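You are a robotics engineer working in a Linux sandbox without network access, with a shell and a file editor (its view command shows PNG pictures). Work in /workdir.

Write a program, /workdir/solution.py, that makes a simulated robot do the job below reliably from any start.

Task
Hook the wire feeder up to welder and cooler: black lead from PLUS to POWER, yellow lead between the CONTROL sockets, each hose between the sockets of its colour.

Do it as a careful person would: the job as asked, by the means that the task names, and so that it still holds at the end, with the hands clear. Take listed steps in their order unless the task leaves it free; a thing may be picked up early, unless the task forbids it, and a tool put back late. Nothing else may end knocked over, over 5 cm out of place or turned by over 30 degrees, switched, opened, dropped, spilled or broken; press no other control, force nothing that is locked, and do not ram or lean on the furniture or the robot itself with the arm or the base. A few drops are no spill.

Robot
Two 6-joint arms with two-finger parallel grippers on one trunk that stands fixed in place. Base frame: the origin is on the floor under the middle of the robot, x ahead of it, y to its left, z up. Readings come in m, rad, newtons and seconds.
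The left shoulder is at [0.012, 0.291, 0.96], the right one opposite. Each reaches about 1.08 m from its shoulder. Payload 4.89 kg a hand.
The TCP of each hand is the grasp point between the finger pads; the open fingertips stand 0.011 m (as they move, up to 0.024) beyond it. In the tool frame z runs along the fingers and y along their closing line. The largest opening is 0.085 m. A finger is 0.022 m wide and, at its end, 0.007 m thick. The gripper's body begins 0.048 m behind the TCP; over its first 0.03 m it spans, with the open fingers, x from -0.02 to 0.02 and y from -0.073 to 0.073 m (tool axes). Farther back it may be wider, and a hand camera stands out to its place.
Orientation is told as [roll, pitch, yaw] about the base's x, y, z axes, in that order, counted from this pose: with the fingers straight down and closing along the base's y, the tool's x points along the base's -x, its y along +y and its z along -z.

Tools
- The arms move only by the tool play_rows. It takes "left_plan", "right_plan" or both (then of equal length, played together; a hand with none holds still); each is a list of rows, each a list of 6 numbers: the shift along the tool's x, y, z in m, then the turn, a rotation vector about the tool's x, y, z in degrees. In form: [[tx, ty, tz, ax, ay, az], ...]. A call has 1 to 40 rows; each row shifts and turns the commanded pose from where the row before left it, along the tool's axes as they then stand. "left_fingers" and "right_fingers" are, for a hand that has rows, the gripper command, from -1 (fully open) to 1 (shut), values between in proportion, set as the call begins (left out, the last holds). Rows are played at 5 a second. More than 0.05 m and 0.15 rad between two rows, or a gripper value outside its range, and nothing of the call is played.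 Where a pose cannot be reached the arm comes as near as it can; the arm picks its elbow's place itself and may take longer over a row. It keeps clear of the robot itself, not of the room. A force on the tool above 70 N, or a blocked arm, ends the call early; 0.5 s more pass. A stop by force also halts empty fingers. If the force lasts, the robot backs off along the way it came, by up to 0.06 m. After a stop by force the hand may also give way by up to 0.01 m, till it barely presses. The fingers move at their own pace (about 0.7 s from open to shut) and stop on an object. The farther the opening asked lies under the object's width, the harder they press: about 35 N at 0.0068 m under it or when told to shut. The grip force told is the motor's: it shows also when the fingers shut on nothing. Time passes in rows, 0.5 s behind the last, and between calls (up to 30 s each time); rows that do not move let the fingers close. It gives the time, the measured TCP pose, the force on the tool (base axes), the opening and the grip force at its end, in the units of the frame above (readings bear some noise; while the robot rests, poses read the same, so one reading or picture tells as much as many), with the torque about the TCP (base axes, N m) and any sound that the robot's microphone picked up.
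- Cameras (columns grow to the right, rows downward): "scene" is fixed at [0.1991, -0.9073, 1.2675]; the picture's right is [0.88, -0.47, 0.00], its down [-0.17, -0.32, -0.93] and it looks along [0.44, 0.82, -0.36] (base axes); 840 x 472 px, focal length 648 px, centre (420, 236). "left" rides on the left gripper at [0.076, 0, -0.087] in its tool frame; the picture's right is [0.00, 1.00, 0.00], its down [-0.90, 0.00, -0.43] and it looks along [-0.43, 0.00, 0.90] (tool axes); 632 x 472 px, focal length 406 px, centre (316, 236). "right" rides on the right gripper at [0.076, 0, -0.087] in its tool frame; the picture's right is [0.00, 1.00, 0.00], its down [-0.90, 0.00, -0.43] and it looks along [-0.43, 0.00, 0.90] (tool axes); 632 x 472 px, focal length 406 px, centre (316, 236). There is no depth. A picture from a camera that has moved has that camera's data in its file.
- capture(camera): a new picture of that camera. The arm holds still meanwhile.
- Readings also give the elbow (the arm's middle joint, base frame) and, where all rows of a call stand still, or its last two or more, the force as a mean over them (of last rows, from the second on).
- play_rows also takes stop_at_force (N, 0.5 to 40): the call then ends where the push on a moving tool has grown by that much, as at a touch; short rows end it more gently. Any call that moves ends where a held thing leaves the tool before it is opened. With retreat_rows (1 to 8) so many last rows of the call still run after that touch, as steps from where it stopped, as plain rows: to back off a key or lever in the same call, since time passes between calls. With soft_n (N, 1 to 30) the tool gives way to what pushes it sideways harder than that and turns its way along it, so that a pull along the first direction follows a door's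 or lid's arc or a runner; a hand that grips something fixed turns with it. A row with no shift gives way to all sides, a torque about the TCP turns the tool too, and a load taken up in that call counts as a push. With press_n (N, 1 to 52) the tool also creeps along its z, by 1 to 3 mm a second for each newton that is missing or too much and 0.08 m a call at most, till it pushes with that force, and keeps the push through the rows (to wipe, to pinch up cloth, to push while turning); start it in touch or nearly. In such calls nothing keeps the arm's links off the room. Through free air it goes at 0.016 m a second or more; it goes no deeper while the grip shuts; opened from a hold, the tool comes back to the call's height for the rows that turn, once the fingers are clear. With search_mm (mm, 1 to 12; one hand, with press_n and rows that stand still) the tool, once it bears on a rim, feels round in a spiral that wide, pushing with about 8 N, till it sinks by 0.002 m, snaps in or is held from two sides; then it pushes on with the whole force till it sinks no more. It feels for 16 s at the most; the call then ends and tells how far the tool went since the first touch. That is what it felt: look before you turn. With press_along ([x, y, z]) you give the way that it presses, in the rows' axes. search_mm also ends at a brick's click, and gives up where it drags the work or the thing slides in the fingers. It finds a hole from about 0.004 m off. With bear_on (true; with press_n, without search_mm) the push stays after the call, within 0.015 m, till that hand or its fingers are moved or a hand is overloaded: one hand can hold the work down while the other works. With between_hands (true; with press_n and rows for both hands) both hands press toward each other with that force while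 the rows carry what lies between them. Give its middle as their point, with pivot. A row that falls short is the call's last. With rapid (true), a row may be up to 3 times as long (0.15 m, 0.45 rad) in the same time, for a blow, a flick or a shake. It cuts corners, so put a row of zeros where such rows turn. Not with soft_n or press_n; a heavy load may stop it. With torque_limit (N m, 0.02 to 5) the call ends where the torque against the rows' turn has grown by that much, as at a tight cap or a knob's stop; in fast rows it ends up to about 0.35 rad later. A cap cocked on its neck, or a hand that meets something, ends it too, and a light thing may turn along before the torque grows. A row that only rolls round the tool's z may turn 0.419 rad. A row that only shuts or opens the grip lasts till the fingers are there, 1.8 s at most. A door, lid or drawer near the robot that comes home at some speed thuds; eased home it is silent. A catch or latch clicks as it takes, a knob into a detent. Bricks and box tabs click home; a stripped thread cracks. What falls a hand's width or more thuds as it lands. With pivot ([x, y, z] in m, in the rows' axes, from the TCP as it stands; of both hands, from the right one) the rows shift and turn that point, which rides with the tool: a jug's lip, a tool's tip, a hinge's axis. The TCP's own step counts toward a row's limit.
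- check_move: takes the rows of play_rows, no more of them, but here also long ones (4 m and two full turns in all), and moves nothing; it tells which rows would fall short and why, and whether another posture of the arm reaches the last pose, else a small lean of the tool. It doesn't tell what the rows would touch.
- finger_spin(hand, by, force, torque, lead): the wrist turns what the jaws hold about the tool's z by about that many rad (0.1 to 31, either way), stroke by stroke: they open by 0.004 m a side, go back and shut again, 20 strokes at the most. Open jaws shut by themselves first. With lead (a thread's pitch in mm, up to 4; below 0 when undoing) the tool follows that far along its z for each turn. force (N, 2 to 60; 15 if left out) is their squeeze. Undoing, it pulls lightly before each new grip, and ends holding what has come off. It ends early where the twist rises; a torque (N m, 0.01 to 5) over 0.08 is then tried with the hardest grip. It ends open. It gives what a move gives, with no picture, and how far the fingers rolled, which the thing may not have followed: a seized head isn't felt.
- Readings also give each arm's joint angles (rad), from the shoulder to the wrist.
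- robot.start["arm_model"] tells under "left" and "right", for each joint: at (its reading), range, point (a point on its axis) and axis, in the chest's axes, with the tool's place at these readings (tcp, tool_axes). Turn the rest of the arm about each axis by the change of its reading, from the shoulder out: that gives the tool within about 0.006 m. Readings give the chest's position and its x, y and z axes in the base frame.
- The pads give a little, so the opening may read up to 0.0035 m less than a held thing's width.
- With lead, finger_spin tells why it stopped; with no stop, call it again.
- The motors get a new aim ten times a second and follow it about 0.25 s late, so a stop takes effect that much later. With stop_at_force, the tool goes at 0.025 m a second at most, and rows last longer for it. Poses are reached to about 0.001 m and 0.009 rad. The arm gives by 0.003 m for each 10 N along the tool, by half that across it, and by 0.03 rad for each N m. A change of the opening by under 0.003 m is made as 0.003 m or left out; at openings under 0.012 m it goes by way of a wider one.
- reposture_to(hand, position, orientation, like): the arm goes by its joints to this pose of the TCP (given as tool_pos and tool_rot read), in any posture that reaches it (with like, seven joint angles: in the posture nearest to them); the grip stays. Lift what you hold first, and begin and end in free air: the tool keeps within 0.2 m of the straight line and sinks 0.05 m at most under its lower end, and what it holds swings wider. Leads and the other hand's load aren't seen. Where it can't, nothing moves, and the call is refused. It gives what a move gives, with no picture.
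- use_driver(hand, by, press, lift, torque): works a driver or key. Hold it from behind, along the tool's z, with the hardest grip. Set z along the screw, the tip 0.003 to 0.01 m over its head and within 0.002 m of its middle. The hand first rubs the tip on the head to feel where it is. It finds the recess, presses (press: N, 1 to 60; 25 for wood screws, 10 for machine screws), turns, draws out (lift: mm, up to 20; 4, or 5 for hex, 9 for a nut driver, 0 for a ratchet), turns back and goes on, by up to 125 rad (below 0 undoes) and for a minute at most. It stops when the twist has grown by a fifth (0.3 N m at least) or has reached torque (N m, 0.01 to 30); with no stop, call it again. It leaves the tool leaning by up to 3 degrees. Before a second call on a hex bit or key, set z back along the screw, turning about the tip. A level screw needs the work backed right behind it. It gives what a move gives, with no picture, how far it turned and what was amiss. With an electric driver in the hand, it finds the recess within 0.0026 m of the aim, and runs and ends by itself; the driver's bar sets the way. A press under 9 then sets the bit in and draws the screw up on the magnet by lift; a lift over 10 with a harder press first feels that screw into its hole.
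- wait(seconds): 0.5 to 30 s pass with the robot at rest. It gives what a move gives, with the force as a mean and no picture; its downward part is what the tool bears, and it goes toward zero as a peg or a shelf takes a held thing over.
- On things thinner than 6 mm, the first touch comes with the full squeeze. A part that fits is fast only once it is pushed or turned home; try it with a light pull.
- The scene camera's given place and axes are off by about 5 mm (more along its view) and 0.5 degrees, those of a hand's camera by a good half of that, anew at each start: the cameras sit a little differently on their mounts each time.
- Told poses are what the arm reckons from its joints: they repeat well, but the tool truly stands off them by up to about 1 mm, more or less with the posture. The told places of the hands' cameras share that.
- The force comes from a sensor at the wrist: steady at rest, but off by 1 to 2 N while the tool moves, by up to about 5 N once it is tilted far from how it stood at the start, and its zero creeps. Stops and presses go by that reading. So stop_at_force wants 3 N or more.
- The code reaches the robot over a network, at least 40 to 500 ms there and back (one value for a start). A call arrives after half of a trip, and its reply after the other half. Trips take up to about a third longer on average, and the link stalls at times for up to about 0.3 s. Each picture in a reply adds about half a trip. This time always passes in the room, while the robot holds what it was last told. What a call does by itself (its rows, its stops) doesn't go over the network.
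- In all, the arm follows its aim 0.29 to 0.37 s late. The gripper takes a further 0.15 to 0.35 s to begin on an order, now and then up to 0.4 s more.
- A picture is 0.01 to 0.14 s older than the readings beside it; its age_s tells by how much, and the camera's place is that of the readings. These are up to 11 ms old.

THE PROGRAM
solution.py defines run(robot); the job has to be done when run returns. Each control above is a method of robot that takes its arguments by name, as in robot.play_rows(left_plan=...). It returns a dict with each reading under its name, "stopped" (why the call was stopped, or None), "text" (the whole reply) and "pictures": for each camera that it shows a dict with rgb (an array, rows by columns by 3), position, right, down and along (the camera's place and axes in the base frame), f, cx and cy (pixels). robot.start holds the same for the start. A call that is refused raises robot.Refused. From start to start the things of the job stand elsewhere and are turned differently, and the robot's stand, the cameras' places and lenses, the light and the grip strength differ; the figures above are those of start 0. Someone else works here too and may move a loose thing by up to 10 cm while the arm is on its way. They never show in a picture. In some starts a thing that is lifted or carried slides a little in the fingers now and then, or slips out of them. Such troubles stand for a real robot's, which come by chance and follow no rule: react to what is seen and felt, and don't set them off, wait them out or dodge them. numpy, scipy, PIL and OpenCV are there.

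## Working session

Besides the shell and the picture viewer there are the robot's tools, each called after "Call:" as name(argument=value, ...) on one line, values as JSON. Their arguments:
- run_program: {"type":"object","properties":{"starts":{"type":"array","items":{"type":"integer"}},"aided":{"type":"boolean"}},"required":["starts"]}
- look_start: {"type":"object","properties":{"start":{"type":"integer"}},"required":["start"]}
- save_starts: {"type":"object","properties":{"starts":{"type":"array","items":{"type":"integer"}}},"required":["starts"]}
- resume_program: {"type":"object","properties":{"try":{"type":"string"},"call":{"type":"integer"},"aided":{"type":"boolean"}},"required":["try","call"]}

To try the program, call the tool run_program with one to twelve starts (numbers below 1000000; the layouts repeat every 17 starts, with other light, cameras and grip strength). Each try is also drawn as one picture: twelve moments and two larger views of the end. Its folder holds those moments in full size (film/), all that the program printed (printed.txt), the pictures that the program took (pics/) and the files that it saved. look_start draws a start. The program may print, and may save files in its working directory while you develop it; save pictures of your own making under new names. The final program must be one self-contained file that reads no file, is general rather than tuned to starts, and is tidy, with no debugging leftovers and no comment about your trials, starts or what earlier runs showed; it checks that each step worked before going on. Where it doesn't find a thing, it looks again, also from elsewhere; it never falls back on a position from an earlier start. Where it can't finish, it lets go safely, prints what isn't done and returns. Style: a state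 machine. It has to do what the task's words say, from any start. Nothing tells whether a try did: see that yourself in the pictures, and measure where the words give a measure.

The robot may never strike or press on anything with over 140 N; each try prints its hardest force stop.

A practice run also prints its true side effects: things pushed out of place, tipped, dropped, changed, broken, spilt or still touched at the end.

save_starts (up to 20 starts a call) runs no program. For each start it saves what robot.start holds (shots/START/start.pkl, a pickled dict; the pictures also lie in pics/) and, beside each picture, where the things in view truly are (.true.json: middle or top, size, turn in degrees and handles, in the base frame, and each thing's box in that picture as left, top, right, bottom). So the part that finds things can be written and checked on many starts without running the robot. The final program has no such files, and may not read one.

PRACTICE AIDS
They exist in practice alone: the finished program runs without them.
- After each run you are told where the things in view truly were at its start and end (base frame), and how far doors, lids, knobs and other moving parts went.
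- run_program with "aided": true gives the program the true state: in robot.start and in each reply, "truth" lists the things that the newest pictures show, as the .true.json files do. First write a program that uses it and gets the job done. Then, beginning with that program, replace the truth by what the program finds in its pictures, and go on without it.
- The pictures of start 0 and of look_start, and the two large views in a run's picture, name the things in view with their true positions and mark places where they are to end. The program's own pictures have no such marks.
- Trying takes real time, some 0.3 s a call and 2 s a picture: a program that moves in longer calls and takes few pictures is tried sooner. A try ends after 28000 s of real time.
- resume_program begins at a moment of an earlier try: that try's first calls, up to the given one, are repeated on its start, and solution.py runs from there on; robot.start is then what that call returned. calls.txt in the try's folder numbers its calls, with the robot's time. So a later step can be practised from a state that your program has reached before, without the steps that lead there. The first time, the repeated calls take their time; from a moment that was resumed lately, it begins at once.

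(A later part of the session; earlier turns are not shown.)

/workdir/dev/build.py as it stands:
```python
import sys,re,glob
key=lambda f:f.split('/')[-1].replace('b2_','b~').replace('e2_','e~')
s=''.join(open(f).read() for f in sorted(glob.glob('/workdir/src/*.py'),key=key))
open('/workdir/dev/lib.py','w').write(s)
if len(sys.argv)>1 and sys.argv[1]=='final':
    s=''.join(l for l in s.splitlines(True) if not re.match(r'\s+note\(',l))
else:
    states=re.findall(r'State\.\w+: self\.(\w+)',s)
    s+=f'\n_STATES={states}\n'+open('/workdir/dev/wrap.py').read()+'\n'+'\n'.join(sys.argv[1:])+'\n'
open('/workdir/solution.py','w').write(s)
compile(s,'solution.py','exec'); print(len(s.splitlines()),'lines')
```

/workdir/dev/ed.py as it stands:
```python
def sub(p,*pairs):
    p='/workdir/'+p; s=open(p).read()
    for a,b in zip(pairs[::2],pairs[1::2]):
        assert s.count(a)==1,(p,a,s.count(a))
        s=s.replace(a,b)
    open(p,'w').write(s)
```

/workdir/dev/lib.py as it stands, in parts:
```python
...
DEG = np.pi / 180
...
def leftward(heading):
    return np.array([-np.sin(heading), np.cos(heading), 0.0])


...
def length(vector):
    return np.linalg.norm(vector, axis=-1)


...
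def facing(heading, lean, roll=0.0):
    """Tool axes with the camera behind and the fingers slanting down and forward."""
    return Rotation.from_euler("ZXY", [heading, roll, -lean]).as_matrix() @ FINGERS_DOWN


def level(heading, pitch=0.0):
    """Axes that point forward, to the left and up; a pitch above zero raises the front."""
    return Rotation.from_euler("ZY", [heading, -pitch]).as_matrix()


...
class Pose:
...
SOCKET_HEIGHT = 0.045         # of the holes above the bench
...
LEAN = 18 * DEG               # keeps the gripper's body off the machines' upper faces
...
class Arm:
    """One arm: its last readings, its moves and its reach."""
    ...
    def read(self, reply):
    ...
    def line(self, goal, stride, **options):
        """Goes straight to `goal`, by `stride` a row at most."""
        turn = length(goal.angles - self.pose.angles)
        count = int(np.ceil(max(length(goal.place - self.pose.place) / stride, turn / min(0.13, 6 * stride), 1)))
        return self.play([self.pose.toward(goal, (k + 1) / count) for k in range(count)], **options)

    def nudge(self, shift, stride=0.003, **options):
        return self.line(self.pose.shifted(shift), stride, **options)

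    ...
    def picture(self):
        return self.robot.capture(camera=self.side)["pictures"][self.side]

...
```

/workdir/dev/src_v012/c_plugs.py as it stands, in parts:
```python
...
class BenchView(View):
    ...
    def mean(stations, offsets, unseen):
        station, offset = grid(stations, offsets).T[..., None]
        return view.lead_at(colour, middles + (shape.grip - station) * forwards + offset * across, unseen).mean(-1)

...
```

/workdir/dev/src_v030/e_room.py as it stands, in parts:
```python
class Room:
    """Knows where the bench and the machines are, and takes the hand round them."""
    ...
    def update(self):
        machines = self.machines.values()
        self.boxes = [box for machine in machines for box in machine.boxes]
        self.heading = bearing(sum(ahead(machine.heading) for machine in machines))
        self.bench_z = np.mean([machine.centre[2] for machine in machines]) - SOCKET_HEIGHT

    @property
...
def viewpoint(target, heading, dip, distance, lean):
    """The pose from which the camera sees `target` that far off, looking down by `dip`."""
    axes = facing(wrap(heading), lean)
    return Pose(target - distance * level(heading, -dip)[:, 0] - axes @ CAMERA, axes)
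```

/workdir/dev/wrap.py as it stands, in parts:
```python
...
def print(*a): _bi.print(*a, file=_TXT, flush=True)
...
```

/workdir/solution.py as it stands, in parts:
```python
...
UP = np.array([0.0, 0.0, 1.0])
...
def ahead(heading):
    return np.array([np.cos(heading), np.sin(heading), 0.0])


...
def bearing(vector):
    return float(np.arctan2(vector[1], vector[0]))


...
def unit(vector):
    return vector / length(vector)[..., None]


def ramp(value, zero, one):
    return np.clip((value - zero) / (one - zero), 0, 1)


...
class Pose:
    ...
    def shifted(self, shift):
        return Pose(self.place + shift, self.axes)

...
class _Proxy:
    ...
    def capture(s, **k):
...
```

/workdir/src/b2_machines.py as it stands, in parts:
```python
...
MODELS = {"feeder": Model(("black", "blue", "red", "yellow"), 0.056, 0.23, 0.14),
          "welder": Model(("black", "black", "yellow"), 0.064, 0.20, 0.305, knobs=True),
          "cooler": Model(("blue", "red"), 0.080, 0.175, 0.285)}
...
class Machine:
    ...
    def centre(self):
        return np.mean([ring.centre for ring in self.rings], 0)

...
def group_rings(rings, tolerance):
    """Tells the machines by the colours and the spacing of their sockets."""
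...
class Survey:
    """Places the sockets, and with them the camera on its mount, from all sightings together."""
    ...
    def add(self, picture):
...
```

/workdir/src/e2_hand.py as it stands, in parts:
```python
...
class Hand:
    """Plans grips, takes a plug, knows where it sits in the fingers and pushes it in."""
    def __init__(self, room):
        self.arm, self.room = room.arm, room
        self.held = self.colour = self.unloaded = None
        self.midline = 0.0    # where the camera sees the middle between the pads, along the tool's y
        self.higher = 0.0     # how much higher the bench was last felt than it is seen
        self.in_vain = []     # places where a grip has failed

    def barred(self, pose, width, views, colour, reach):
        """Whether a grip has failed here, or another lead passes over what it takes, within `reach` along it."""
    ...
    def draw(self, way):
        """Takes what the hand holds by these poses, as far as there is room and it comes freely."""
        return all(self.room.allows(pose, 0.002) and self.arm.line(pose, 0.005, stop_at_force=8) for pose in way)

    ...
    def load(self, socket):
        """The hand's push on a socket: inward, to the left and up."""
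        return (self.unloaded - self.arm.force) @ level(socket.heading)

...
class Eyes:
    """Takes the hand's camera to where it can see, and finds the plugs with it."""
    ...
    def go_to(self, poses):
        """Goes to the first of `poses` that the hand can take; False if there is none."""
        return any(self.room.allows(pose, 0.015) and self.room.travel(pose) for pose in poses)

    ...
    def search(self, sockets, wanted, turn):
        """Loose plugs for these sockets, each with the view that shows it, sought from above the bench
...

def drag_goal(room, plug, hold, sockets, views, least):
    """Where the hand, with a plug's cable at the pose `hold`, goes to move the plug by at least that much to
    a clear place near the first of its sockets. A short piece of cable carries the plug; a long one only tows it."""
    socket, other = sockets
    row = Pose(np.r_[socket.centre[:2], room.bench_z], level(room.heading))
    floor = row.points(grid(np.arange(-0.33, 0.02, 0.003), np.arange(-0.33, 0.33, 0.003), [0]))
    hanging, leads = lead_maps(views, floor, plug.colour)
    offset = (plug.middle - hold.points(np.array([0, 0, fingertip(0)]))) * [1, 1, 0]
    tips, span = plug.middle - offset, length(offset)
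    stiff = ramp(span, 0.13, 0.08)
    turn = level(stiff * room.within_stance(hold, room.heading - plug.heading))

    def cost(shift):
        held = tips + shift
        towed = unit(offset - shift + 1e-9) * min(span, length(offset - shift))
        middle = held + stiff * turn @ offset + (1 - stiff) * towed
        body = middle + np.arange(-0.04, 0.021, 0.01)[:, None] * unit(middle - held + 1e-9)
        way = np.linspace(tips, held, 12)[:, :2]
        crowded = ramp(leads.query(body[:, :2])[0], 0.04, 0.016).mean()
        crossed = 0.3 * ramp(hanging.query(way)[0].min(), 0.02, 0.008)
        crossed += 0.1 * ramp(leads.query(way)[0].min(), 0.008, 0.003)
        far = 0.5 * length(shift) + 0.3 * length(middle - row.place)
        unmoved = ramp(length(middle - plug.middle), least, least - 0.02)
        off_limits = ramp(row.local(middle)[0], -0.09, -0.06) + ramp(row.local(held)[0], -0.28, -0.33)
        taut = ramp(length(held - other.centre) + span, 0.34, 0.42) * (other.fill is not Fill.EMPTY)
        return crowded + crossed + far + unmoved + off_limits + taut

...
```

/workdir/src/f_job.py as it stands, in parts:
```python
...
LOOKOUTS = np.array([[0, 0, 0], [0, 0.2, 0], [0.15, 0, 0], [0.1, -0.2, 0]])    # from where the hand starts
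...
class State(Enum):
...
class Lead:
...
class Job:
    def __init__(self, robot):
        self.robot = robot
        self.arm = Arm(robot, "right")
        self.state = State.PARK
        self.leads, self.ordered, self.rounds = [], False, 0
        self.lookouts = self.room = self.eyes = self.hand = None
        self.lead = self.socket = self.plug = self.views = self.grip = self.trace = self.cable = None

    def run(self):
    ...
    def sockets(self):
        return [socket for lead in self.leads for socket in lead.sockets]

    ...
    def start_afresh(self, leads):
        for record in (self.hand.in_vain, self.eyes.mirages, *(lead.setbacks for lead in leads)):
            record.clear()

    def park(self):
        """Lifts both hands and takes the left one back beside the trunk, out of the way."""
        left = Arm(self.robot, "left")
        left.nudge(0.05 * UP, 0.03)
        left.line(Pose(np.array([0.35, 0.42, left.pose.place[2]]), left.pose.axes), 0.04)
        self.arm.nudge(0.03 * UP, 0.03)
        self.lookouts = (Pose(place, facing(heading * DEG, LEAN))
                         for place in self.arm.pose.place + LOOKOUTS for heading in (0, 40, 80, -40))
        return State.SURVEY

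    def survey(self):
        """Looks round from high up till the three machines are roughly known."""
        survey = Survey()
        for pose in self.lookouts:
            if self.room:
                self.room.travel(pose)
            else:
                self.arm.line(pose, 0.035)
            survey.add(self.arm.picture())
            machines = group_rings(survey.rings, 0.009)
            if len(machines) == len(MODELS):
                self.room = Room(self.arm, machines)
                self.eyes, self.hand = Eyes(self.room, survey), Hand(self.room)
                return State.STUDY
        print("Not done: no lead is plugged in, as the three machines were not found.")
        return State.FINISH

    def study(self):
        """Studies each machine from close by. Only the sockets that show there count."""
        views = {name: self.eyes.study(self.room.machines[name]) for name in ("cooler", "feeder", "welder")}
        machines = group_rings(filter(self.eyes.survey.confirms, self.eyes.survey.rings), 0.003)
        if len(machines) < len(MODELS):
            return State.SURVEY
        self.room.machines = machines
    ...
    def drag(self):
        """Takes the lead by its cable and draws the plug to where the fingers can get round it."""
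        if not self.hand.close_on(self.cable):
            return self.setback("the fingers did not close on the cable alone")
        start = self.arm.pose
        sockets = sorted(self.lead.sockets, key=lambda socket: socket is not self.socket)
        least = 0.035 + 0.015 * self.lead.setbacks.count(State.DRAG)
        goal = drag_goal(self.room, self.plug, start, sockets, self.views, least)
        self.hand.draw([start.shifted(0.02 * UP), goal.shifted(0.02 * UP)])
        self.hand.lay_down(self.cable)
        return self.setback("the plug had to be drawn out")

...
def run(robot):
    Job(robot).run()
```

View /workdir/view/a.png

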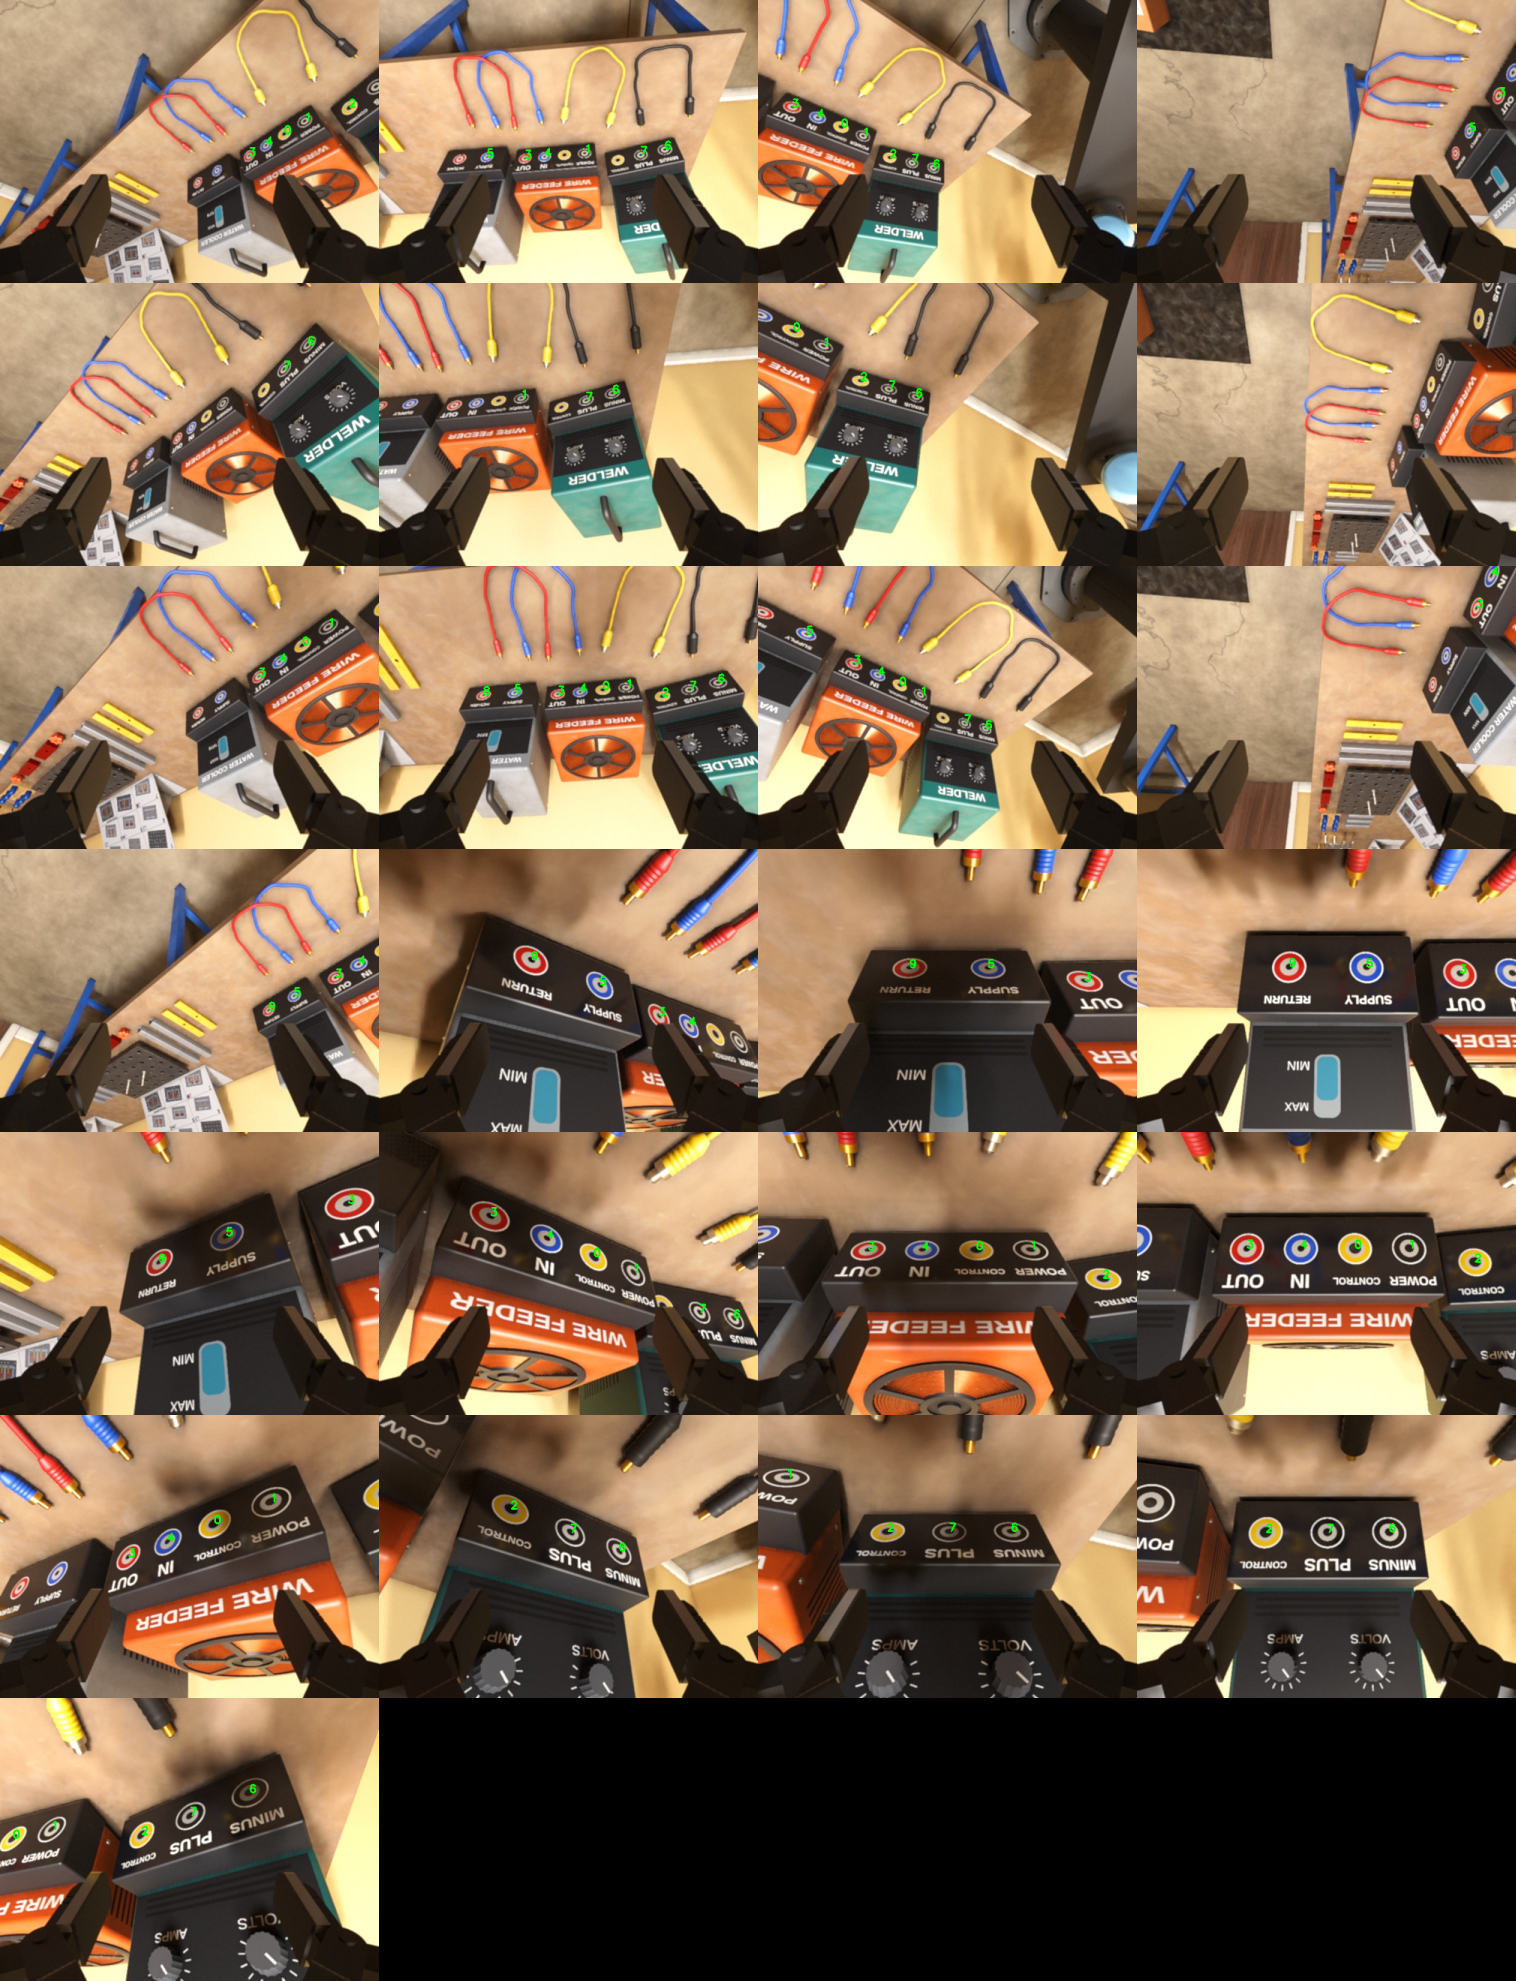

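```bash
cd /workdir && python3 - <<'E'
exec(open('dev/ed.py').read())
s=open('src/f_job.py').read()
a=s.index('        self.lookouts = (Pose(place'); b=s.index('        print("Not done: no lead is plugged in')
s=s[:a]+'''        return State.SURVEY

    def places_to_look_from(self):
        """High over the bench and, once a machine is known, also from nearer by, along its row."""
        for place, turn in zip(self.arm.pose.place + LOOKOUTS, (0, 15, -15, 0)):
            for heading in (0, 40, 80, -40):
                yield Pose(place, facing(heading * DEG, LEAN))
            for left in (-0.2, 0.2, -0.35, 0.35) if self.room else ():
                spot = self.room.centre + left * leftward(self.room.heading)
                yield viewpoint(spot, self.room.heading + turn * DEG, 40 * DEG, 0.4, 30 * DEG)

    def survey(self):
        """Looks round till the three machines are roughly known."""
        survey = Survey()
        for pose in self.lookouts:
            if not (self.eyes.go_to([pose]) if self.room else self.arm.line(pose, 0.035)):
                continue
            survey.add(self.arm.picture())
            machines = group_rings(survey.rings, 0.009)
            if machines:
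                self.room = Room(self.arm, machines)
                self.eyes, self.hand = Eyes(self.room, survey), Hand(self.room)
            if len(machines) == len(MODELS):
                return State.STUDY
'''+s[b:]
open('src/f_job.py','w').write(s)
sub('src/f_job.py',"        self.lookouts = self.room = self.eyes = self.hand = None","        self.lookouts = self.places_to_look_from()\n        self.room = self.eyes = self.hand = None")
sub('src/e_room.py',"        self.bench_z = np.mean([machine.centre[2] for machine in machines]) - SOCKET_HEIGHT\n",
"        self.centre = np.mean([machine.centre for machine in machines], 0)\n        self.bench_z = self.centre[2] - SOCKET_HEIGHT\n")
E
python3 dev/show.py 030_start129:118 030_start129:122 030_start129:126 030_start129:149 030_start129:207 030_start129:265 030_start129:273 030_start129:300 030_start129:308; grep -n -A8 "^13[3-9]\|^14[01]" runs/030_start129/calls.txt | head -14 | cut -c1-220
```

```text
133:133 241.6 s play_rows
134:134 242.5 s play_rows
135:135 244.5 s play_rows
136:136 246.5 s play_rows
137:137 248.0 s play_rows
138:138 250.0 s play_rows
139:139 252.4 s play_rows
140:140 253.7 s play_rows
141:141 255.7 s play_rows
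142-142 262.4 s play_rows
143-143 264.4 s play_rows
144-144 266.8 s play_rows
145-145 266.9 s capture
146-146 269.9 s play_rows
```

View /workdir/view/a.png

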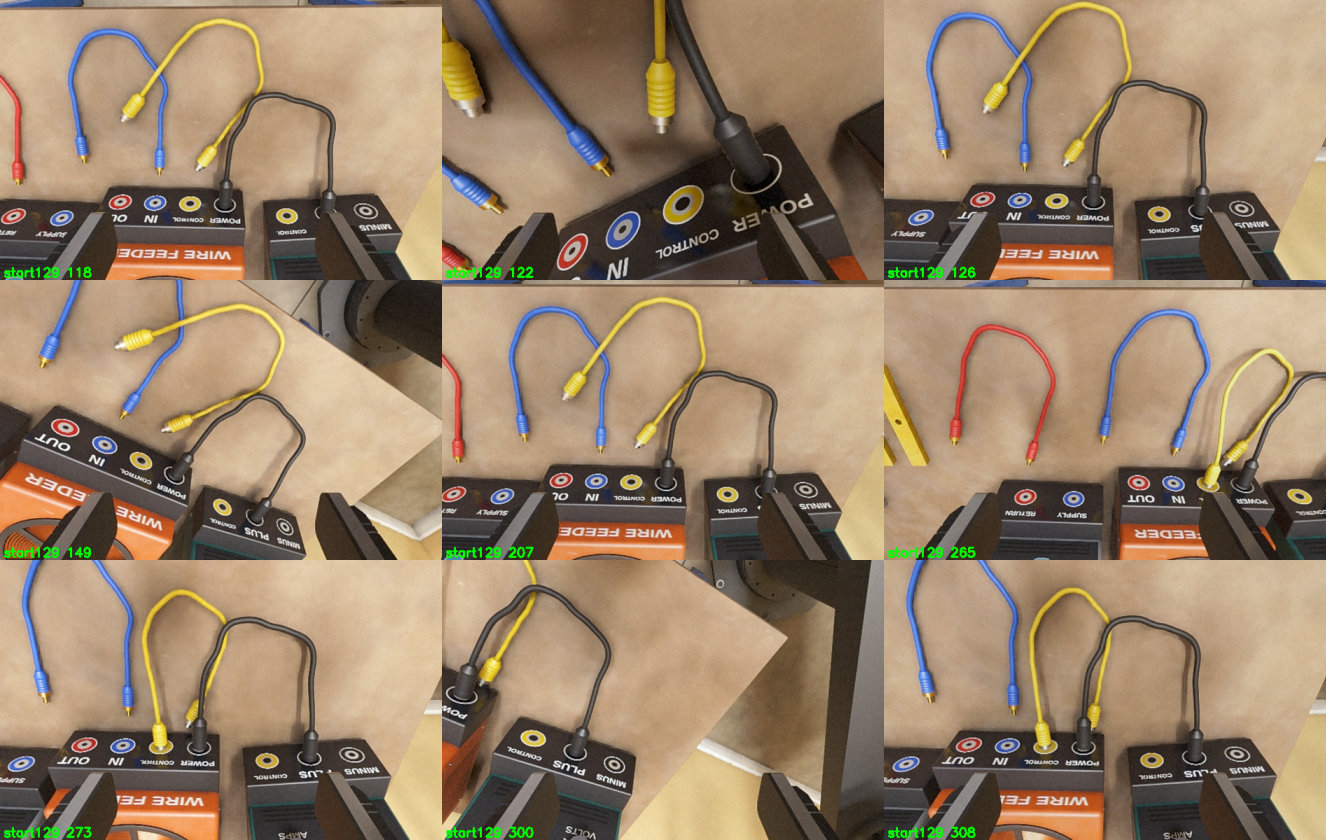

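```bash
cd /workdir && python3 - <<'E'
exec(open('dev/ed.py').read())
sub('src/e2_hand.py',
'''def drag_goal(room, plug, hold, sockets, views, least):
    """Where the hand, with a plug's cable at the pose `hold`, goes to move the plug by at least that much to
    a clear place near the first of its sockets. A short piece of cable carries the plug; a long one only tows it."""
    socket, other = sockets
''','''def drag_goal(hand, plug, sockets, views, least):
    """Where the hand that holds a plug's cable goes to move the plug by at least that much to a clear place
    near the first of its sockets. A short piece of cable carries the plug; a long one only tows it."""
    room, hold, (socket, other) = hand.room, hand.arm.pose, sockets
''',
'''        held = tips + shift
''','''        held, course = tips + shift, unit(shift + 1e-9)
''',
"        way = np.linspace(tips, held, 12)[:, :2]\n","        way = np.linspace(tips + 0.015 * course, held, 12)[:, :2]\n",
"        crossed += 0.1 * ramp(leads.query(way)[0].min(), 0.008, 0.003)\n",
"        crossed += 0.1 * ramp(leads.query(way)[0].min(), 0.008, 0.003)\n        crossed += 0.5 * sum(ramp(course @ blocked, 0.2, 0.8) for blocked in hand.blocked)\n",
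'''        self.in_vain = []     # places where a grip has failed
''','''        self.in_vain = []     # places where a grip has failed
        self.blocked = []     # directions in which a cable could not be drawn
''')
sub('src/f_job.py',
"(self.hand.in_vain, self.eyes.mirages, *(","(self.hand.in_vain, self.hand.blocked, self.eyes.mirages, *(",
'''        goal = drag_goal(self.room, self.plug, start, sockets, self.views, least)
        self.hand.draw([start.shifted(0.02 * UP), goal.shifted(0.02 * UP)])
''','''        goal = drag_goal(self.hand, self.plug, sockets, self.views, least)
        if not self.hand.draw([start.shifted(0.02 * UP), goal.shifted(0.02 * UP)]):
            self.hand.blocked.append(ahead(bearing(goal.place - start.place)))
''')
E
python3 dev/build.py final && python3 dev/lint.py solution.py; python3 - <<'E'
import pickle,subprocess
L=pickle.load(open('/workdir/runs/030_start129/log.pkl','rb'))
n=[e['n'] for e in L if e['colour']=='yellow'][0]
print(n)
subprocess.run(['python3','/workdir/dev/resume.py','030_start129',str(n),'j.leads[2:] = [Lead("x", [], []), Lead("y", [], [])]; Job.inspect = lambda j: State.DONE'])
E
ls dev
```

```text
1821 lines
undefined set()
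once ['__matmul__']
stored never read set()
1934 lines
114
base.py
brief.sh
build.py
ed.py
exp1.py
f_job_old.txt
geo.py
grid.py
hand.py
haul_dbg.py
hs.py
layouts.py
lib.py
lint.py
moved.py
probe_view.py
prof.py
push.py
rect.py
resume.py
sheet.py
show.py
sol_012.py
src_v010
src_v012
src_v020
src_v023
src_v024
src_v030
summ.sh
sv.py
sv_all.py
t1.py
t_away.py
t_ba.py
t_cal.py
t_col.py
t_drag.py
t_exam.py
t_feat.py
t_grip.py
t_hand.py
t_hand2.py
t_hidden.py
t_hold.py
t_ik.py
t_insp.py
t_locate.py
t_plugs.py
t_rings.py
t_roll.py
t_search.py
t_survey.py
t_trace.py
tools.py
track.py
wrap.py
z.py
```

Call:
resume_program(try="030_start129", call=114)

```text
start 129: the program ran to its end; ended at 578 s after 186 calls; force stops 0; side effects: none; picture: runs/031_start129/film.png
truly, at the start (base frame, m): black lead middle [0.326, -0.005, 0.746]; black plug middle [0.417, 0.084, 0.75], turned -74.0 degrees; black plug middle [0.451, -0.032, 0.75], turned -74.0 degrees; yellow lead middle [0.535, -0.198, 0.746]; yellow plug middle [0.64, -0.119, 0.749], turned -79.0 degrees; yellow plug middle [0.65, -0.251, 0.75], turned -86.0 degrees; blue hose middle [0.641, -0.282, 0.745]; blue plug middle [0.698, -0.166, 0.748], turned -54.0 degrees; blue plug middle [0.765, -0.266, 0.748], turned -53.0 degrees; red hose middle [0.804, -0.42, 0.745]; red plug middle [0.882, -0.319, 0.748], turned -66.0 degrees; red plug middle [0.931, -0.428, 0.748], turned -66.0 degrees; welder middle [0.648, 0.185, 0.891], turned -40.0 degrees; wire feeder middle [0.821, -0.021, 0.808], turned -47.0 degrees
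truly, at the end (base frame, m): black lead middle [0.52, -0.074, 0.773]; black plug middle [0.55, 0.067, 0.786], turned -40.0 degrees; black plug middle [0.65, -0.064, 0.786], turned -49.0 degrees; yellow lead middle [0.566, -0.11, 0.768]; yellow plug middle [0.6, 0.028, 0.786], turned -40.0 degrees; yellow plug middle [0.69, -0.104, 0.786], turned -47.0 degrees; blue hose middle [0.558, -0.223, 0.745]; blue plug middle [0.638, -0.124, 0.748], turned -70.0 degrees; blue plug middle [0.692, -0.255, 0.748], turned -78.0 degrees; red hose middle [0.804, -0.42, 0.745]; red plug middle [0.882, -0.319, 0.748], turned -66.0 degrees; red plug middle [0.931, -0.428, 0.748], turned -66.0 degrees; welder middle [0.648, 0.185, 0.891], turned -40.0 degrees; wire feeder middle [0.821, -0.021, 0.808], turned -47.0 degrees
RESULT [] yel:FOLLOW yel:DRAG yel:DRAG yel:AIM rounds 0 clock 578
```

```bash
cd /workdir && grep -v -E "push|locate|likeness|pair_up" runs/031_start129/log.txt | cut -c1-150 | head -60; cat dev/t_drag.py
```

```text
   [7] search yellow sc 1.00 at [-149, -78, 9] f.CONTROL h -40 p -0 ; yellow sc 0.97 at [-68, 25, 9] f.CONTROL h -32 p 0 
   [11] plug_grip grip open 31 lean 18 clutter 1.00
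[11] t=224 find -> FOLLOW
   [15] cable grip open 18 lean 22 clutter 0.00 70.7
   [20] touch True 6.9
yellow lead: no place to take the cable
[21] t=248 follow -> CHOOSE
   [28] search yellow sc 1.00 at [-67, 25, 9] f.CONTROL h -32 p 0 ; yellow sc 0.95 at [-149, -78, 9] f.CONTROL h -40 p 0 
   [32] plug_grip grip open 31 lean 18 clutter 1.00
[32] t=270 find -> FOLLOW
   [36] cable grip open 18 lean 6 clutter 0.00 82.8
   [43] touch True -1.0
[44] t=291 follow -> DRAG
   [45] opening 6.4
   [45] drag 1000.0 [-94.5, -132.2] [-90.0, -50.0, 0.0] 253.2
   [47] stop: stopped in row 3 (right hand): the force on the tool changed by as muc heard: None 
   [51] shed 70.4
yellow lead: the plug had to be drawn out
[52] t=311 drag -> CHOOSE
   [59] search yellow sc 1.00 at [-150, -78, 9] f.CONTROL h -39 p -0 ; yellow sc 0.95 at [-68, 25, 9] f.CONTROL h -32 p 0 
   [63] plug_grip grip open 31 lean 18 clutter 1.00
[63] t=329 find -> FOLLOW
   [67] cable grip open 18 lean 22 clutter 0.00 155.7
   [74] touch True -1.2
[75] t=351 follow -> DRAG
   [76] opening 4.4
   [76] drag 0.0 [-94.7, -132.5] [40.0, 160.0, 0.0] 519.5
   [82] shed 70.4
yellow lead: the plug had to be drawn out
[83] t=376 drag -> CHOOSE
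   [90] search yellow sc 1.00 at [-107, -13, 9] w.CONTROL h -72 p -0 ; yellow sc 0.91 at [-182, 50, 9] f.CONTROL h -68 p -0 
   [94] plug_grip grip open 31 lean 18 clutter 0.00
[94] t=394 find -> DESCEND
   [98] touch True -0.8
[99] t=404 descend -> GRIP
   [100] opening 18.8
[100] t=406 take -> CARRY
   [100] away 0.0 -157.4
[102] t=413 carry -> AIM
   [103] hold sc 0.41 d [-1.0, -0.8, -1.2] dp 0.9  sc 0.65 d [1.8, -0.8, -4.2] dp 13.5 
   [103] roll [49.9, 4.2, 16.0] -0.8 [27.7, -1.5, -4.5]
yellow lead: the plug sits askew in the fingers
[103] t=413 aim -> PUT_BACK
   [108] shed 70.4
[109] t=431 put_back -> CHOOSE
   [116] search yellow sc 0.98 at [-186, 41, 9] f.CONTROL h -57 p -0 ; yellow sc 0.92 at [-108, -13, 9] w.CONTROL h -60 p 0 
   [120] plug_grip grip open 25 lean 18 clutter 0.01
[120] t=449 find -> DESCEND
   [126] touch True -1.1
[127] t=462 descend -> GRIP
   [128] opening 18.8
[128] t=463 take -> CARRY
   [128] away 4.8 -66.7
[130] t=472 carry -> AIM
   [131] hold sc 0.85 d [-0.1, 0.0, -0.8] dp -0.8  sc 0.90 d [2.2, 0.0, -2.5] dp 2.1 
   [131] roll [42.9, 18.1, 0.0] -0.7 [52.8, 29.8, 10.8]
[136] t=482 aim -> INSERT
   [144] stop: None heard: snap 
[147] t=505 insert -> CHOOSE
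   [154] search yellow sc 1.00 at [-107, -17, 9] w.CONTROL h 6 p 0 
__name__='x'; exec(open('dev/t_grip.py').read())
ims=[]
for run in sorted(glob.glob('runs/010*')):
    run=run[5:]; L=load(run)
    for k,e in enumerate(L):
        if e['state']=='free' and (run[-2:]!='10' or e['n']<300) and len(ims)<20:
            v=bview(e); b=L[k-1]; vb=bview(b); c=e['colour']; p=min(true_plugs(b,c),key=lambda t:length(vb.project(t.middle)-[316,130]))
            room,hand=setup(run,e); views=[bview(L[k-3],True),bview(L[k-2]),vb,v]
            t=time.time(); tr=trace_cable(v,p); g=hand.cable_grip(p,tr,views)
            im=np.ascontiguousarray(np.clip(255*(v.rgb[:290]/255)**0.8,0,255).astype(np.uint8))
            socks=sorted([s for s in room.sockets if s.colour==c],key=lambda s:(s.fill is not Fill.EMPTY,length(s.centre-p.middle)))
            if g:
                got={}
                def note(tag,*a): got['a']=a
                goal=drag_goal(room,p,g.pose,socks,views,0.035)
                P=lambda q:tuple(v.project(q).astype(int).tolist())
                tip=lambda ps,y=0:ps.points(np.array([0,y,0.02]))
                cv2.line(im,P(tip(g.pose,-.01)),P(tip(g.pose,.01)),(0,255,0),3); cv2.arrowedLine(im,P(tip(g.pose)),P(tip(goal)),(0,255,0),2)
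                row=Pose(np.r_[socks[0].centre[:2],room.bench_z],level(room.heading))
                cv2.circle(im,P(row.points(np.r_[got['a'][2]/1000,0.008])),9,(255,0,255),3)
            cv2.putText(im,f"{run[9:]} {e['n']} {g and round(g.clutter,2)} st {got['a'][0]:.1f} c {got['a'][3]:.2f} {time.time()-t:.1f}s",(5,285),0,0.7,(0,255,0),2); ims.append(cv2.resize(im,None,fx=.65,fy=.65,interpolation=cv2.INTER_AREA))
sheet(ims,4)
```

```bash
cd /workdir && python3 dev/build.py >/dev/null && cat dev/lib.py > solution.py && cat >> solution.py <<'E'

def note(*a): pass
def run(robot):
    arm = Arm(robot, "right"); np.set_printoptions(suppress=True, precision=4)
    def shot(n):
        for c in ('scene', 'right', 'left'):
            cv2.imwrite(f"h{n}_{c}.png", robot.capture(camera=c)['pictures'][c]['rgb'][..., ::-1])
    print(arm.pose.place, arm.pose.angles / DEG, arm.force, arm.opening); shot(0)
    h = 43 * DEG; p0 = arm.pose
    for k in range(4):
        arm.nudge(0.005 * UP, rest=2); print('up', arm.pose.place - p0.place, arm.force @ level(h))
    shot(1); p0 = arm.pose
    for d in (leftward(h), -ahead(h)):
        for k in range(4):
            arm.nudge(0.003 * d, rest=2); print((arm.pose.place - p0.place) @ level(h), arm.force @ level(h))
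            if length(arm.force) > 12: break
        arm.line(p0, 0.003)
    for k in range(3):
        arm.line(Pose(p0.place, level((k + 1) * 2 * DEG) @ p0.axes), 0.005, rest=2); print('turn', arm.force @ level(h))
E
```

```text
(no output)
```

Call:
resume_program(try="030_start129", call=135)

```text
start 129: the program ran to its end; ended at 268 s after 21 calls; force stops 0; side effects: set black lead is still touched; picture: runs/032_start129/film.png
truly, at the start (base frame, m): black lead middle [0.326, -0.005, 0.746]; black plug middle [0.417, 0.084, 0.75], turned -74.0 degrees; black plug middle [0.451, -0.032, 0.75], turned -74.0 degrees; yellow lead middle [0.535, -0.198, 0.746]; yellow plug middle [0.64, -0.119, 0.749], turned -79.0 degrees; yellow plug middle [0.65, -0.251, 0.75], turned -86.0 degrees; blue hose middle [0.641, -0.282, 0.745]; blue plug middle [0.698, -0.166, 0.748], turned -54.0 degrees; blue plug middle [0.765, -0.266, 0.748], turned -53.0 degrees; red hose middle [0.804, -0.42, 0.745]; red plug middle [0.882, -0.319, 0.748], turned -66.0 degrees; red plug middle [0.931, -0.428, 0.748], turned -66.0 degrees; welder middle [0.648, 0.185, 0.891], turned -40.0 degrees; wire feeder middle [0.821, -0.021, 0.808], turned -47.0 degrees
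truly, at the end (base frame, m): black lead middle [0.525, -0.078, 0.783]; black plug middle [0.55, 0.067, 0.786], turned -39.0 degrees; black plug middle [0.651, -0.064, 0.787], turned -47.0 degrees; yellow lead middle [0.535, -0.197, 0.746]; yellow plug middle [0.64, -0.119, 0.75], turned -80.0 degrees; yellow plug middle [0.65, -0.251, 0.75], turned -86.0 degrees; blue hose middle [0.641, -0.282, 0.745]; blue plug middle [0.698, -0.166, 0.748], turned -54.0 degrees; blue plug middle [0.765, -0.266, 0.748], turned -53.0 degrees; red hose middle [0.804, -0.42, 0.745]; red plug middle [0.882, -0.319, 0.748], turned -66.0 degrees; red plug middle [0.931, -0.428, 0.748], turned -66.0 degrees; wire feeder middle [0.821, -0.021, 0.808], turned -47.0 degrees; welder middle [0.648, 0.185, 0.891], turned -40.0 degrees
[ 0.5695 -0.1312  0.7697] [11.3005 21.83    0.3191] [1.63 1.58 0.34] 0.0064
up [-0.0006  0.      0.0042] [ 2.6903 -0.0476 -0.22  ]
up [-0.0007 -0.0004  0.0091] [ 2.1236 -0.2301 -0.39  ]
up [-0.0006 -0.0003  0.0136] [ 1.8974 -0.238  -1.45  ]
up [-0.0004 -0.0002  0.0182] [ 2.3272  0.0176 -1.67  ]
[-0.0002  0.0028 -0.0002] [ 2.7906 -0.8931 -1.46  ]
[0.0001 0.0059 0.0004] [ 2.4647 -1.2866 -1.71  ]
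[0.0004 0.0091 0.0001] [ 3.7707 -2.0122 -1.33  ]
[0.0005 0.0116 0.0003] [ 5.7995 -2.7691 -1.84  ]
[-0.0014  0.0004  0.0006] [ 8.9635  0.4333 -2.31  ]
[-0.002   0.0005  0.0006] [16.175  -0.4257 -2.66  ]
turn [ 6.9765  0.3993 -1.37  ]
turn [ 4.2322  0.169  -1.11  ]
turn [ 0.4034  0.4032 -0.96  ]
```

```bash
cd /workdir && python3 - <<'E'
import cv2,numpy as np
ims=[]
for n in (0,1):
    a=cv2.imread(f'runs/032_start129/h{n}_scene.png')[100:336,230:546]; a=cv2.resize(a,None,fx=2,fy=2,interpolation=cv2.INTER_CUBIC)
    b=cv2.imread(f'runs/032_start129/h{n}_right.png'); b=(255*(b/255)**0.7).astype(np.uint8)
    ims.append(np.hstack([a,b]))
cv2.imwrite('view/a.png',np.vstack(ims))
E
```

```text
(no output)
```

View /workdir/view/a.png

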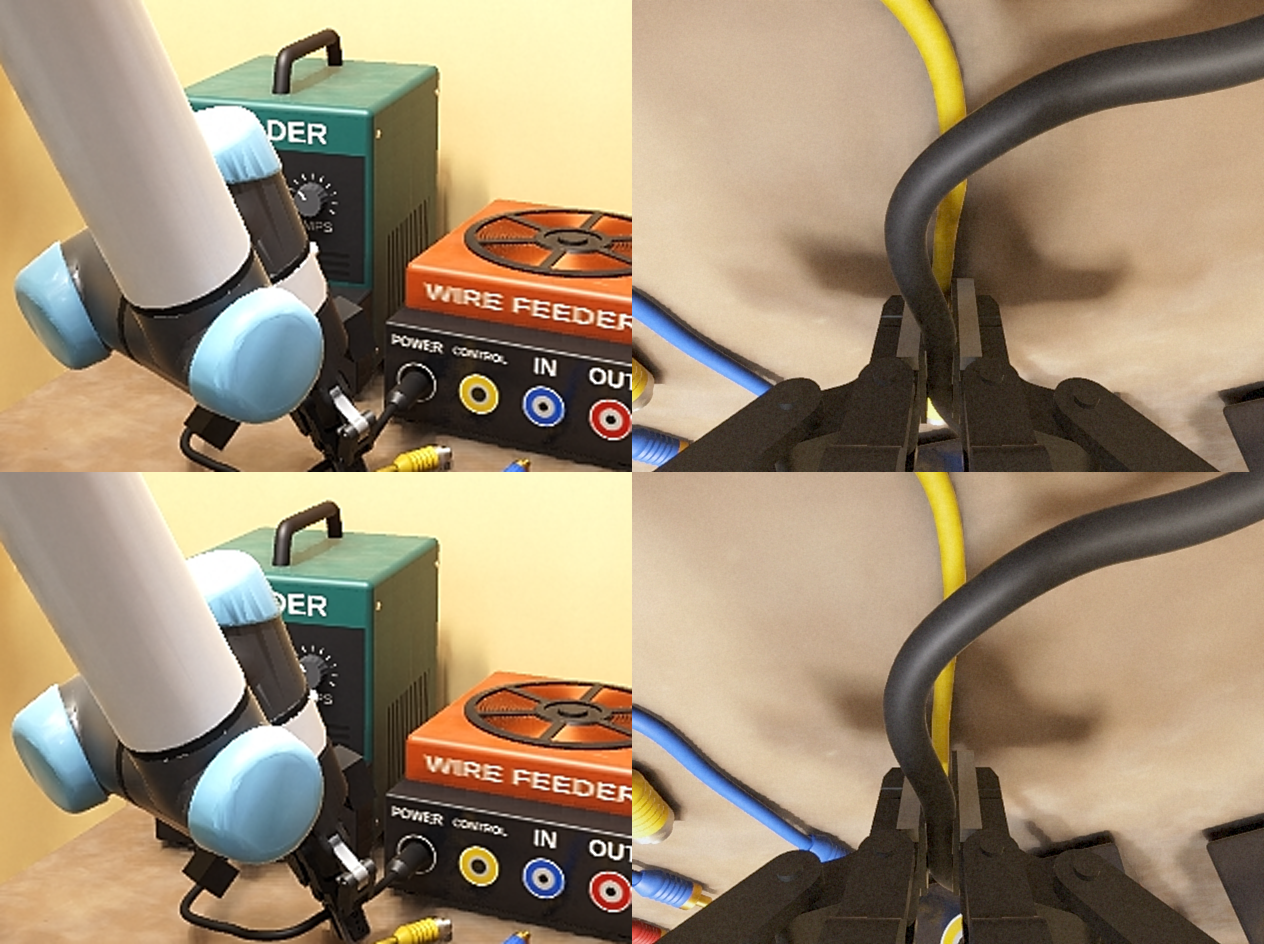

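```bash
cd /workdir && python3 - <<'E'
import glob,re
out={}
for f in sorted(glob.glob('runs/0[123]*/log.txt')):
    T=open(f).read().splitlines(); col=None
    for i,l in enumerate(T):
        m=re.search(r'search (\w+) sc',l)
        if m: col=m.group(1)
        m=re.search(r'\] opening ([\d.]+)',l)
        if m and float(m.group(1))<12.5:
            stop=any('stop: stopped' in t for t in T[i+1:i+3])
            out.setdefault(col,[]).append(m.group(1)+('!'+f[5:-8] if stop else ''))
for c,v in out.items(): print(c,' '.join(sorted(v)))
E
grep -n "def occupied" -A16 src/c_plugs.py; grep -n "^SHAPES" -B22 -A8 src/c_plugs.py; grep -n "class BenchView" -A62 src/c_plugs.py; cat dev/t_grip.py | head -20
```

```text
blue 0.0 0.0 5.2 5.5 5.5 5.6 5.6 5.6 5.6 5.6!020_start58 5.9 5.9 5.9 5.9 5.9 5.9 5.9 5.9 5.9 5.9 5.9 5.9 5.9 5.9 5.9 6.0 6.0 6.0 6.0 6.0 6.0 6.0 6.0 6.0 6.0 6.0 6.0 6.0 6.0!024_start95 6.0!024_start95 6.1 6.1 6.1 6.1 6.1 6.1 6.1!024_start93 6.4 6.4!024_start110 6.4!024_start110 6.4!024_start110 6.4!024_start94 6.5 6.5 6.5!012_start41
red 3.6!012_start46 3.6!012_start46 3.6!012_start46 3.6!012_start46 3.6!012_start46 3.6!012_start46 3.6!012_start46 3.6!012_start46 5.2!024_start92 5.6 5.6 5.6 5.6!024_start92 6.0 6.0 6.0 6.0 6.0 6.0 6.0 6.0 6.1 6.1 6.1 6.1 6.4 6.4!012_start46 6.7 6.7!012_start46 6.7!012_start46 6.7!012_start46 6.7!012_start46 7.2!024_start92
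yellow 2.5 4.4 4.5 4.8 4.8 4.8 4.8 4.8 4.8 4.8 4.8 4.8 4.8 4.8!020_start61 4.8!030_start117 4.9 4.9 5.0 5.0 5.0 5.0 5.0 5.1 5.1 5.2 5.2 5.3 5.3 5.3!012_start46 5.6 5.6 5.6 5.6!012_start46 5.6!012_start46 5.6!012_start46 5.6!012_start46 6.4!012_start44 6.4!020_start61 6.4!024_start112 6.4!030_start129 6.4!030_start129 6.4!031_start129 6.5!023_start78 6.5!024_start95 6.7!011_start27 6.8!030_start129
black 8.1!012_start46
None 5.6 5.6 6.0
329:def occupied(views, points, but=None):
330-    """How sure it is that a lead is at each point: no view may show it free. What no view shows counts
331-    as occupied, unless the question is for the leads of other colours than `but`."""
332-    least = np.min([view.thing_at(points, but) for view in views], 0)
333-    return np.where(least == np.inf, but is None, least)
334-
335-
1-# ---------------------------------------------------------------- seeing leads
2-
3-@dataclass(frozen=True)
4-class Shape:
5-    """A plug's profile; lengths are counted back from the tip of its pin."""
6-    pin: float                # where the pin ends and the body begins
7-    front: float              # where the coloured sleeve begins
8-    shoulder: float           # where the sleeve starts to taper
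9-    length: float
10-    radius: float
11-    neck: float               # radius at the taper's end
12-    cable: float              # radius of the cable
13-    grip: float               # best place for the pads
14-
15-
16-HOSE = Shape(0.014, 0.021, 0.044, 0.052, 0.0078, 0.0049, 0.0035, 0.032)
17:SHAPES = {"black": Shape(0.013, 0.0145, 0.056, 0.064, 0.0100, 0.0050, 0.0040, 0.036),
18-          "yellow": Shape(0.010, 0.017, 0.0445, 0.052, 0.0093, 0.0043, 0.0030, 0.030),
19-          "blue": HOSE, "red": HOSE}
20-FINGER_ROW = 278              # the hand's own fingers show below this picture row
21-
22-
23-@dataclass
24-class Plug:
25-    colour: str
61:class BenchView(View):
62-    """A view of the bench that tells, pixel by pixel, which lead it shows."""
63-
64-    def __init__(self, picture, mount, bench_z, solids=()):
65-        super().__init__(picture, mount)
66-        self.bench_z = bench_z
67-        self.backdrop = np.ones(self.rgb.shape[:2], np.uint8)     # where no solid shows
68-        for corners in solids:
69-            self.hide(corners)
70-        self.open = self.backdrop.copy()
71-        self.open[FINGER_ROW:] = 0
72-        smooth = cv2.GaussianBlur(self.rgb, (0, 0), 0.7)
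73-        red, green, blue = cv2.split(smooth)
74-        top = smooth.max(2) + 10
75-        greenish, warm = (green - (red + blue) / 2) / top, (red - blue) / top
76-        bench = (self.open > 0) & (abs(greenish) < 0.05) & (warm > 0.15) & (top > 70)
77-        self.dull = np.zeros_like(warm)       # dark and less warm than most of the bench: black, or deep shadow
78-        if bench.sum() > 500:
79-            greenish -= np.median(greenish[bench])
80-            self.dull = cv2.dilate(ramp(red / np.median(red[bench]), 0.6, 0.45)
81-                                   * ramp(np.median(warm[bench]) - warm, 0, 0.07), disc(1))
82-        unblue = ramp(blue / (green + 1), 0.33, 0.22) * ramp(greenish, -0.01, 0.03) * ramp(top, 50, 70)
83-        self.leads = {"yellow": np.maximum(ramp(greenish, 0.04, 0.10), unblue),
84-                      "red": ramp(-greenish, 0.11, 0.19) * (warm > 0),
85-                      "blue": ramp(-warm, 0.05, 0.2)}
86-        self.leads["black"] = self.blackness(red, blue)
87-        self.things = np.maximum.reduce(list(self.leads.values()))
88-        self.edges = {"yellow": 2.2 * (green - (red + blue) / 2), "red": red - 1.4 * green,
89-                      "blue": blue - 0.5 * red - 0.3 * green,
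90-                      "black": -22 * np.sqrt(np.maximum(red - 0.5 * blue, 1)),
91-                      "brass": 250 * (red - 2 * blue) / (red + 30)}
92-
93-    def hide(self, corners):
94-        corners = corners[self.depth(corners) > 0.02]
95-        if len(corners) >= 3:
96-            outline = cv2.convexHull(np.clip(self.project(corners), -5000, 5000).astype(np.int32))
97-            cv2.fillConvexPoly(self.backdrop, outline, 0)
98-
99-    def blackness(self, red, blue):
100-        """Black is darker and less warm than the bench beside it; a shadow is darker but warmer."""
101-        reach = self.depth(self.on_plane(self.centre * [1, 0.6], self.bench_z * UP, UP))
102-        kernel = disc(0.008 * self.f / max(reach, 0.12))
103-        coloured = np.maximum.reduce(list(self.leads.values()))
104-        coloured = cv2.dilate(coloured, disc(1.5))
105-
106-        def beside(channel):
107-            small = cv2.resize(channel * (1 - coloured), None, fx=0.5, fy=0.5, interpolation=cv2.INTER_AREA)
108-            return cv2.resize(cv2.morphologyEx(small, cv2.MORPH_CLOSE, kernel), channel.shape[::-1])
109-
110-        bench_red, bench_blue = beside(red), beside(blue)
111-        darker = ramp((red - 0.5 * blue + 5) / (np.maximum(bench_red - 0.5 * bench_blue, 0) + 5), 0.72, 0.55)
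112-        cooler = cv2.GaussianBlur((bench_red - bench_blue) / (bench_red + 1) - (red - blue) / (red + 1), (0, 0), 0.8)
113-        return darker * ramp(cooler, -0.03, 0.05) * (1 - coloured)
114-
115-    def sees(self, pixels):
116-        return self.shows(pixels, 1) & (sample(self.open, pixels) > 0)
117-
118-    def thing_at(self, points, but=None):
119-        pixels = self.project(points)
120-        high = points[..., 2] > self.bench_z + 0.022
121-        things = np.maximum(sample(self.things, pixels), sample(self.dull, pixels) * high)
122-        if but:
123-            things *= 1 - sample(cv2.dilate(self.leads[but], disc(2)), pixels)
exec(open('dev/tools.py').read())
import re
class R: pass
def setup(run,e):
    s=int(run.split('start')[1])%17; r=R(); r.start=pickle.load(open(f'shots/{s}/start.pkl','rb')); r.start.setdefault('stopped',None)
    arm=Arm(r,"right"); arm.opening=0.007; room=Room(arm,machines(e)); room.sockets=[Socket(n,c,ce,h,Fill.HOME if pl else Fill.EMPTY) for n,c,ce,h,pl in e['plugged']]
    return room,Hand(room)
if __name__=='__main__':
  for run in sys.argv[1:]:
    L=load(run); txt=open(f'runs/{run}/log.txt').read(); out=[]
    for i in range(2,len(L)):
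        o,a,b=L[i-2:i+1]
        m=re.search(rf"\[{b['n']}\] plug_grip (.*)\n.*find -> (\w+)\n((?:.*\n){{0,7}})",txt)
        if not m or (run.endswith('10') and b['n']>300): continue
        c=b['colour']; vb=bview(b); T=true_plugs(b,c); t=min(T,key=lambda t:length(vb.project(t.middle)-[316,130]))
        room,hand=setup(run,b); g=hand.plug_grip(t,[bview(o,True),bview(a),vb])
        res='landed' if 'landed' in m[3] else 'carryfail' if 'carry failed' in m[3] and 'left the' not in m[3] else 'notclosed' if 'did not close' in m[3] else m[2]
        new='None' if g is None else f"{g.clutter:.2f}"
        if res!='GRIP' or g is None or g.clutter>=0.06: out.append(f"{b['n']}{c[0]} {m[1][-4:]}>{new} {res}")
    print(run[4:],' | '.join(out))
```

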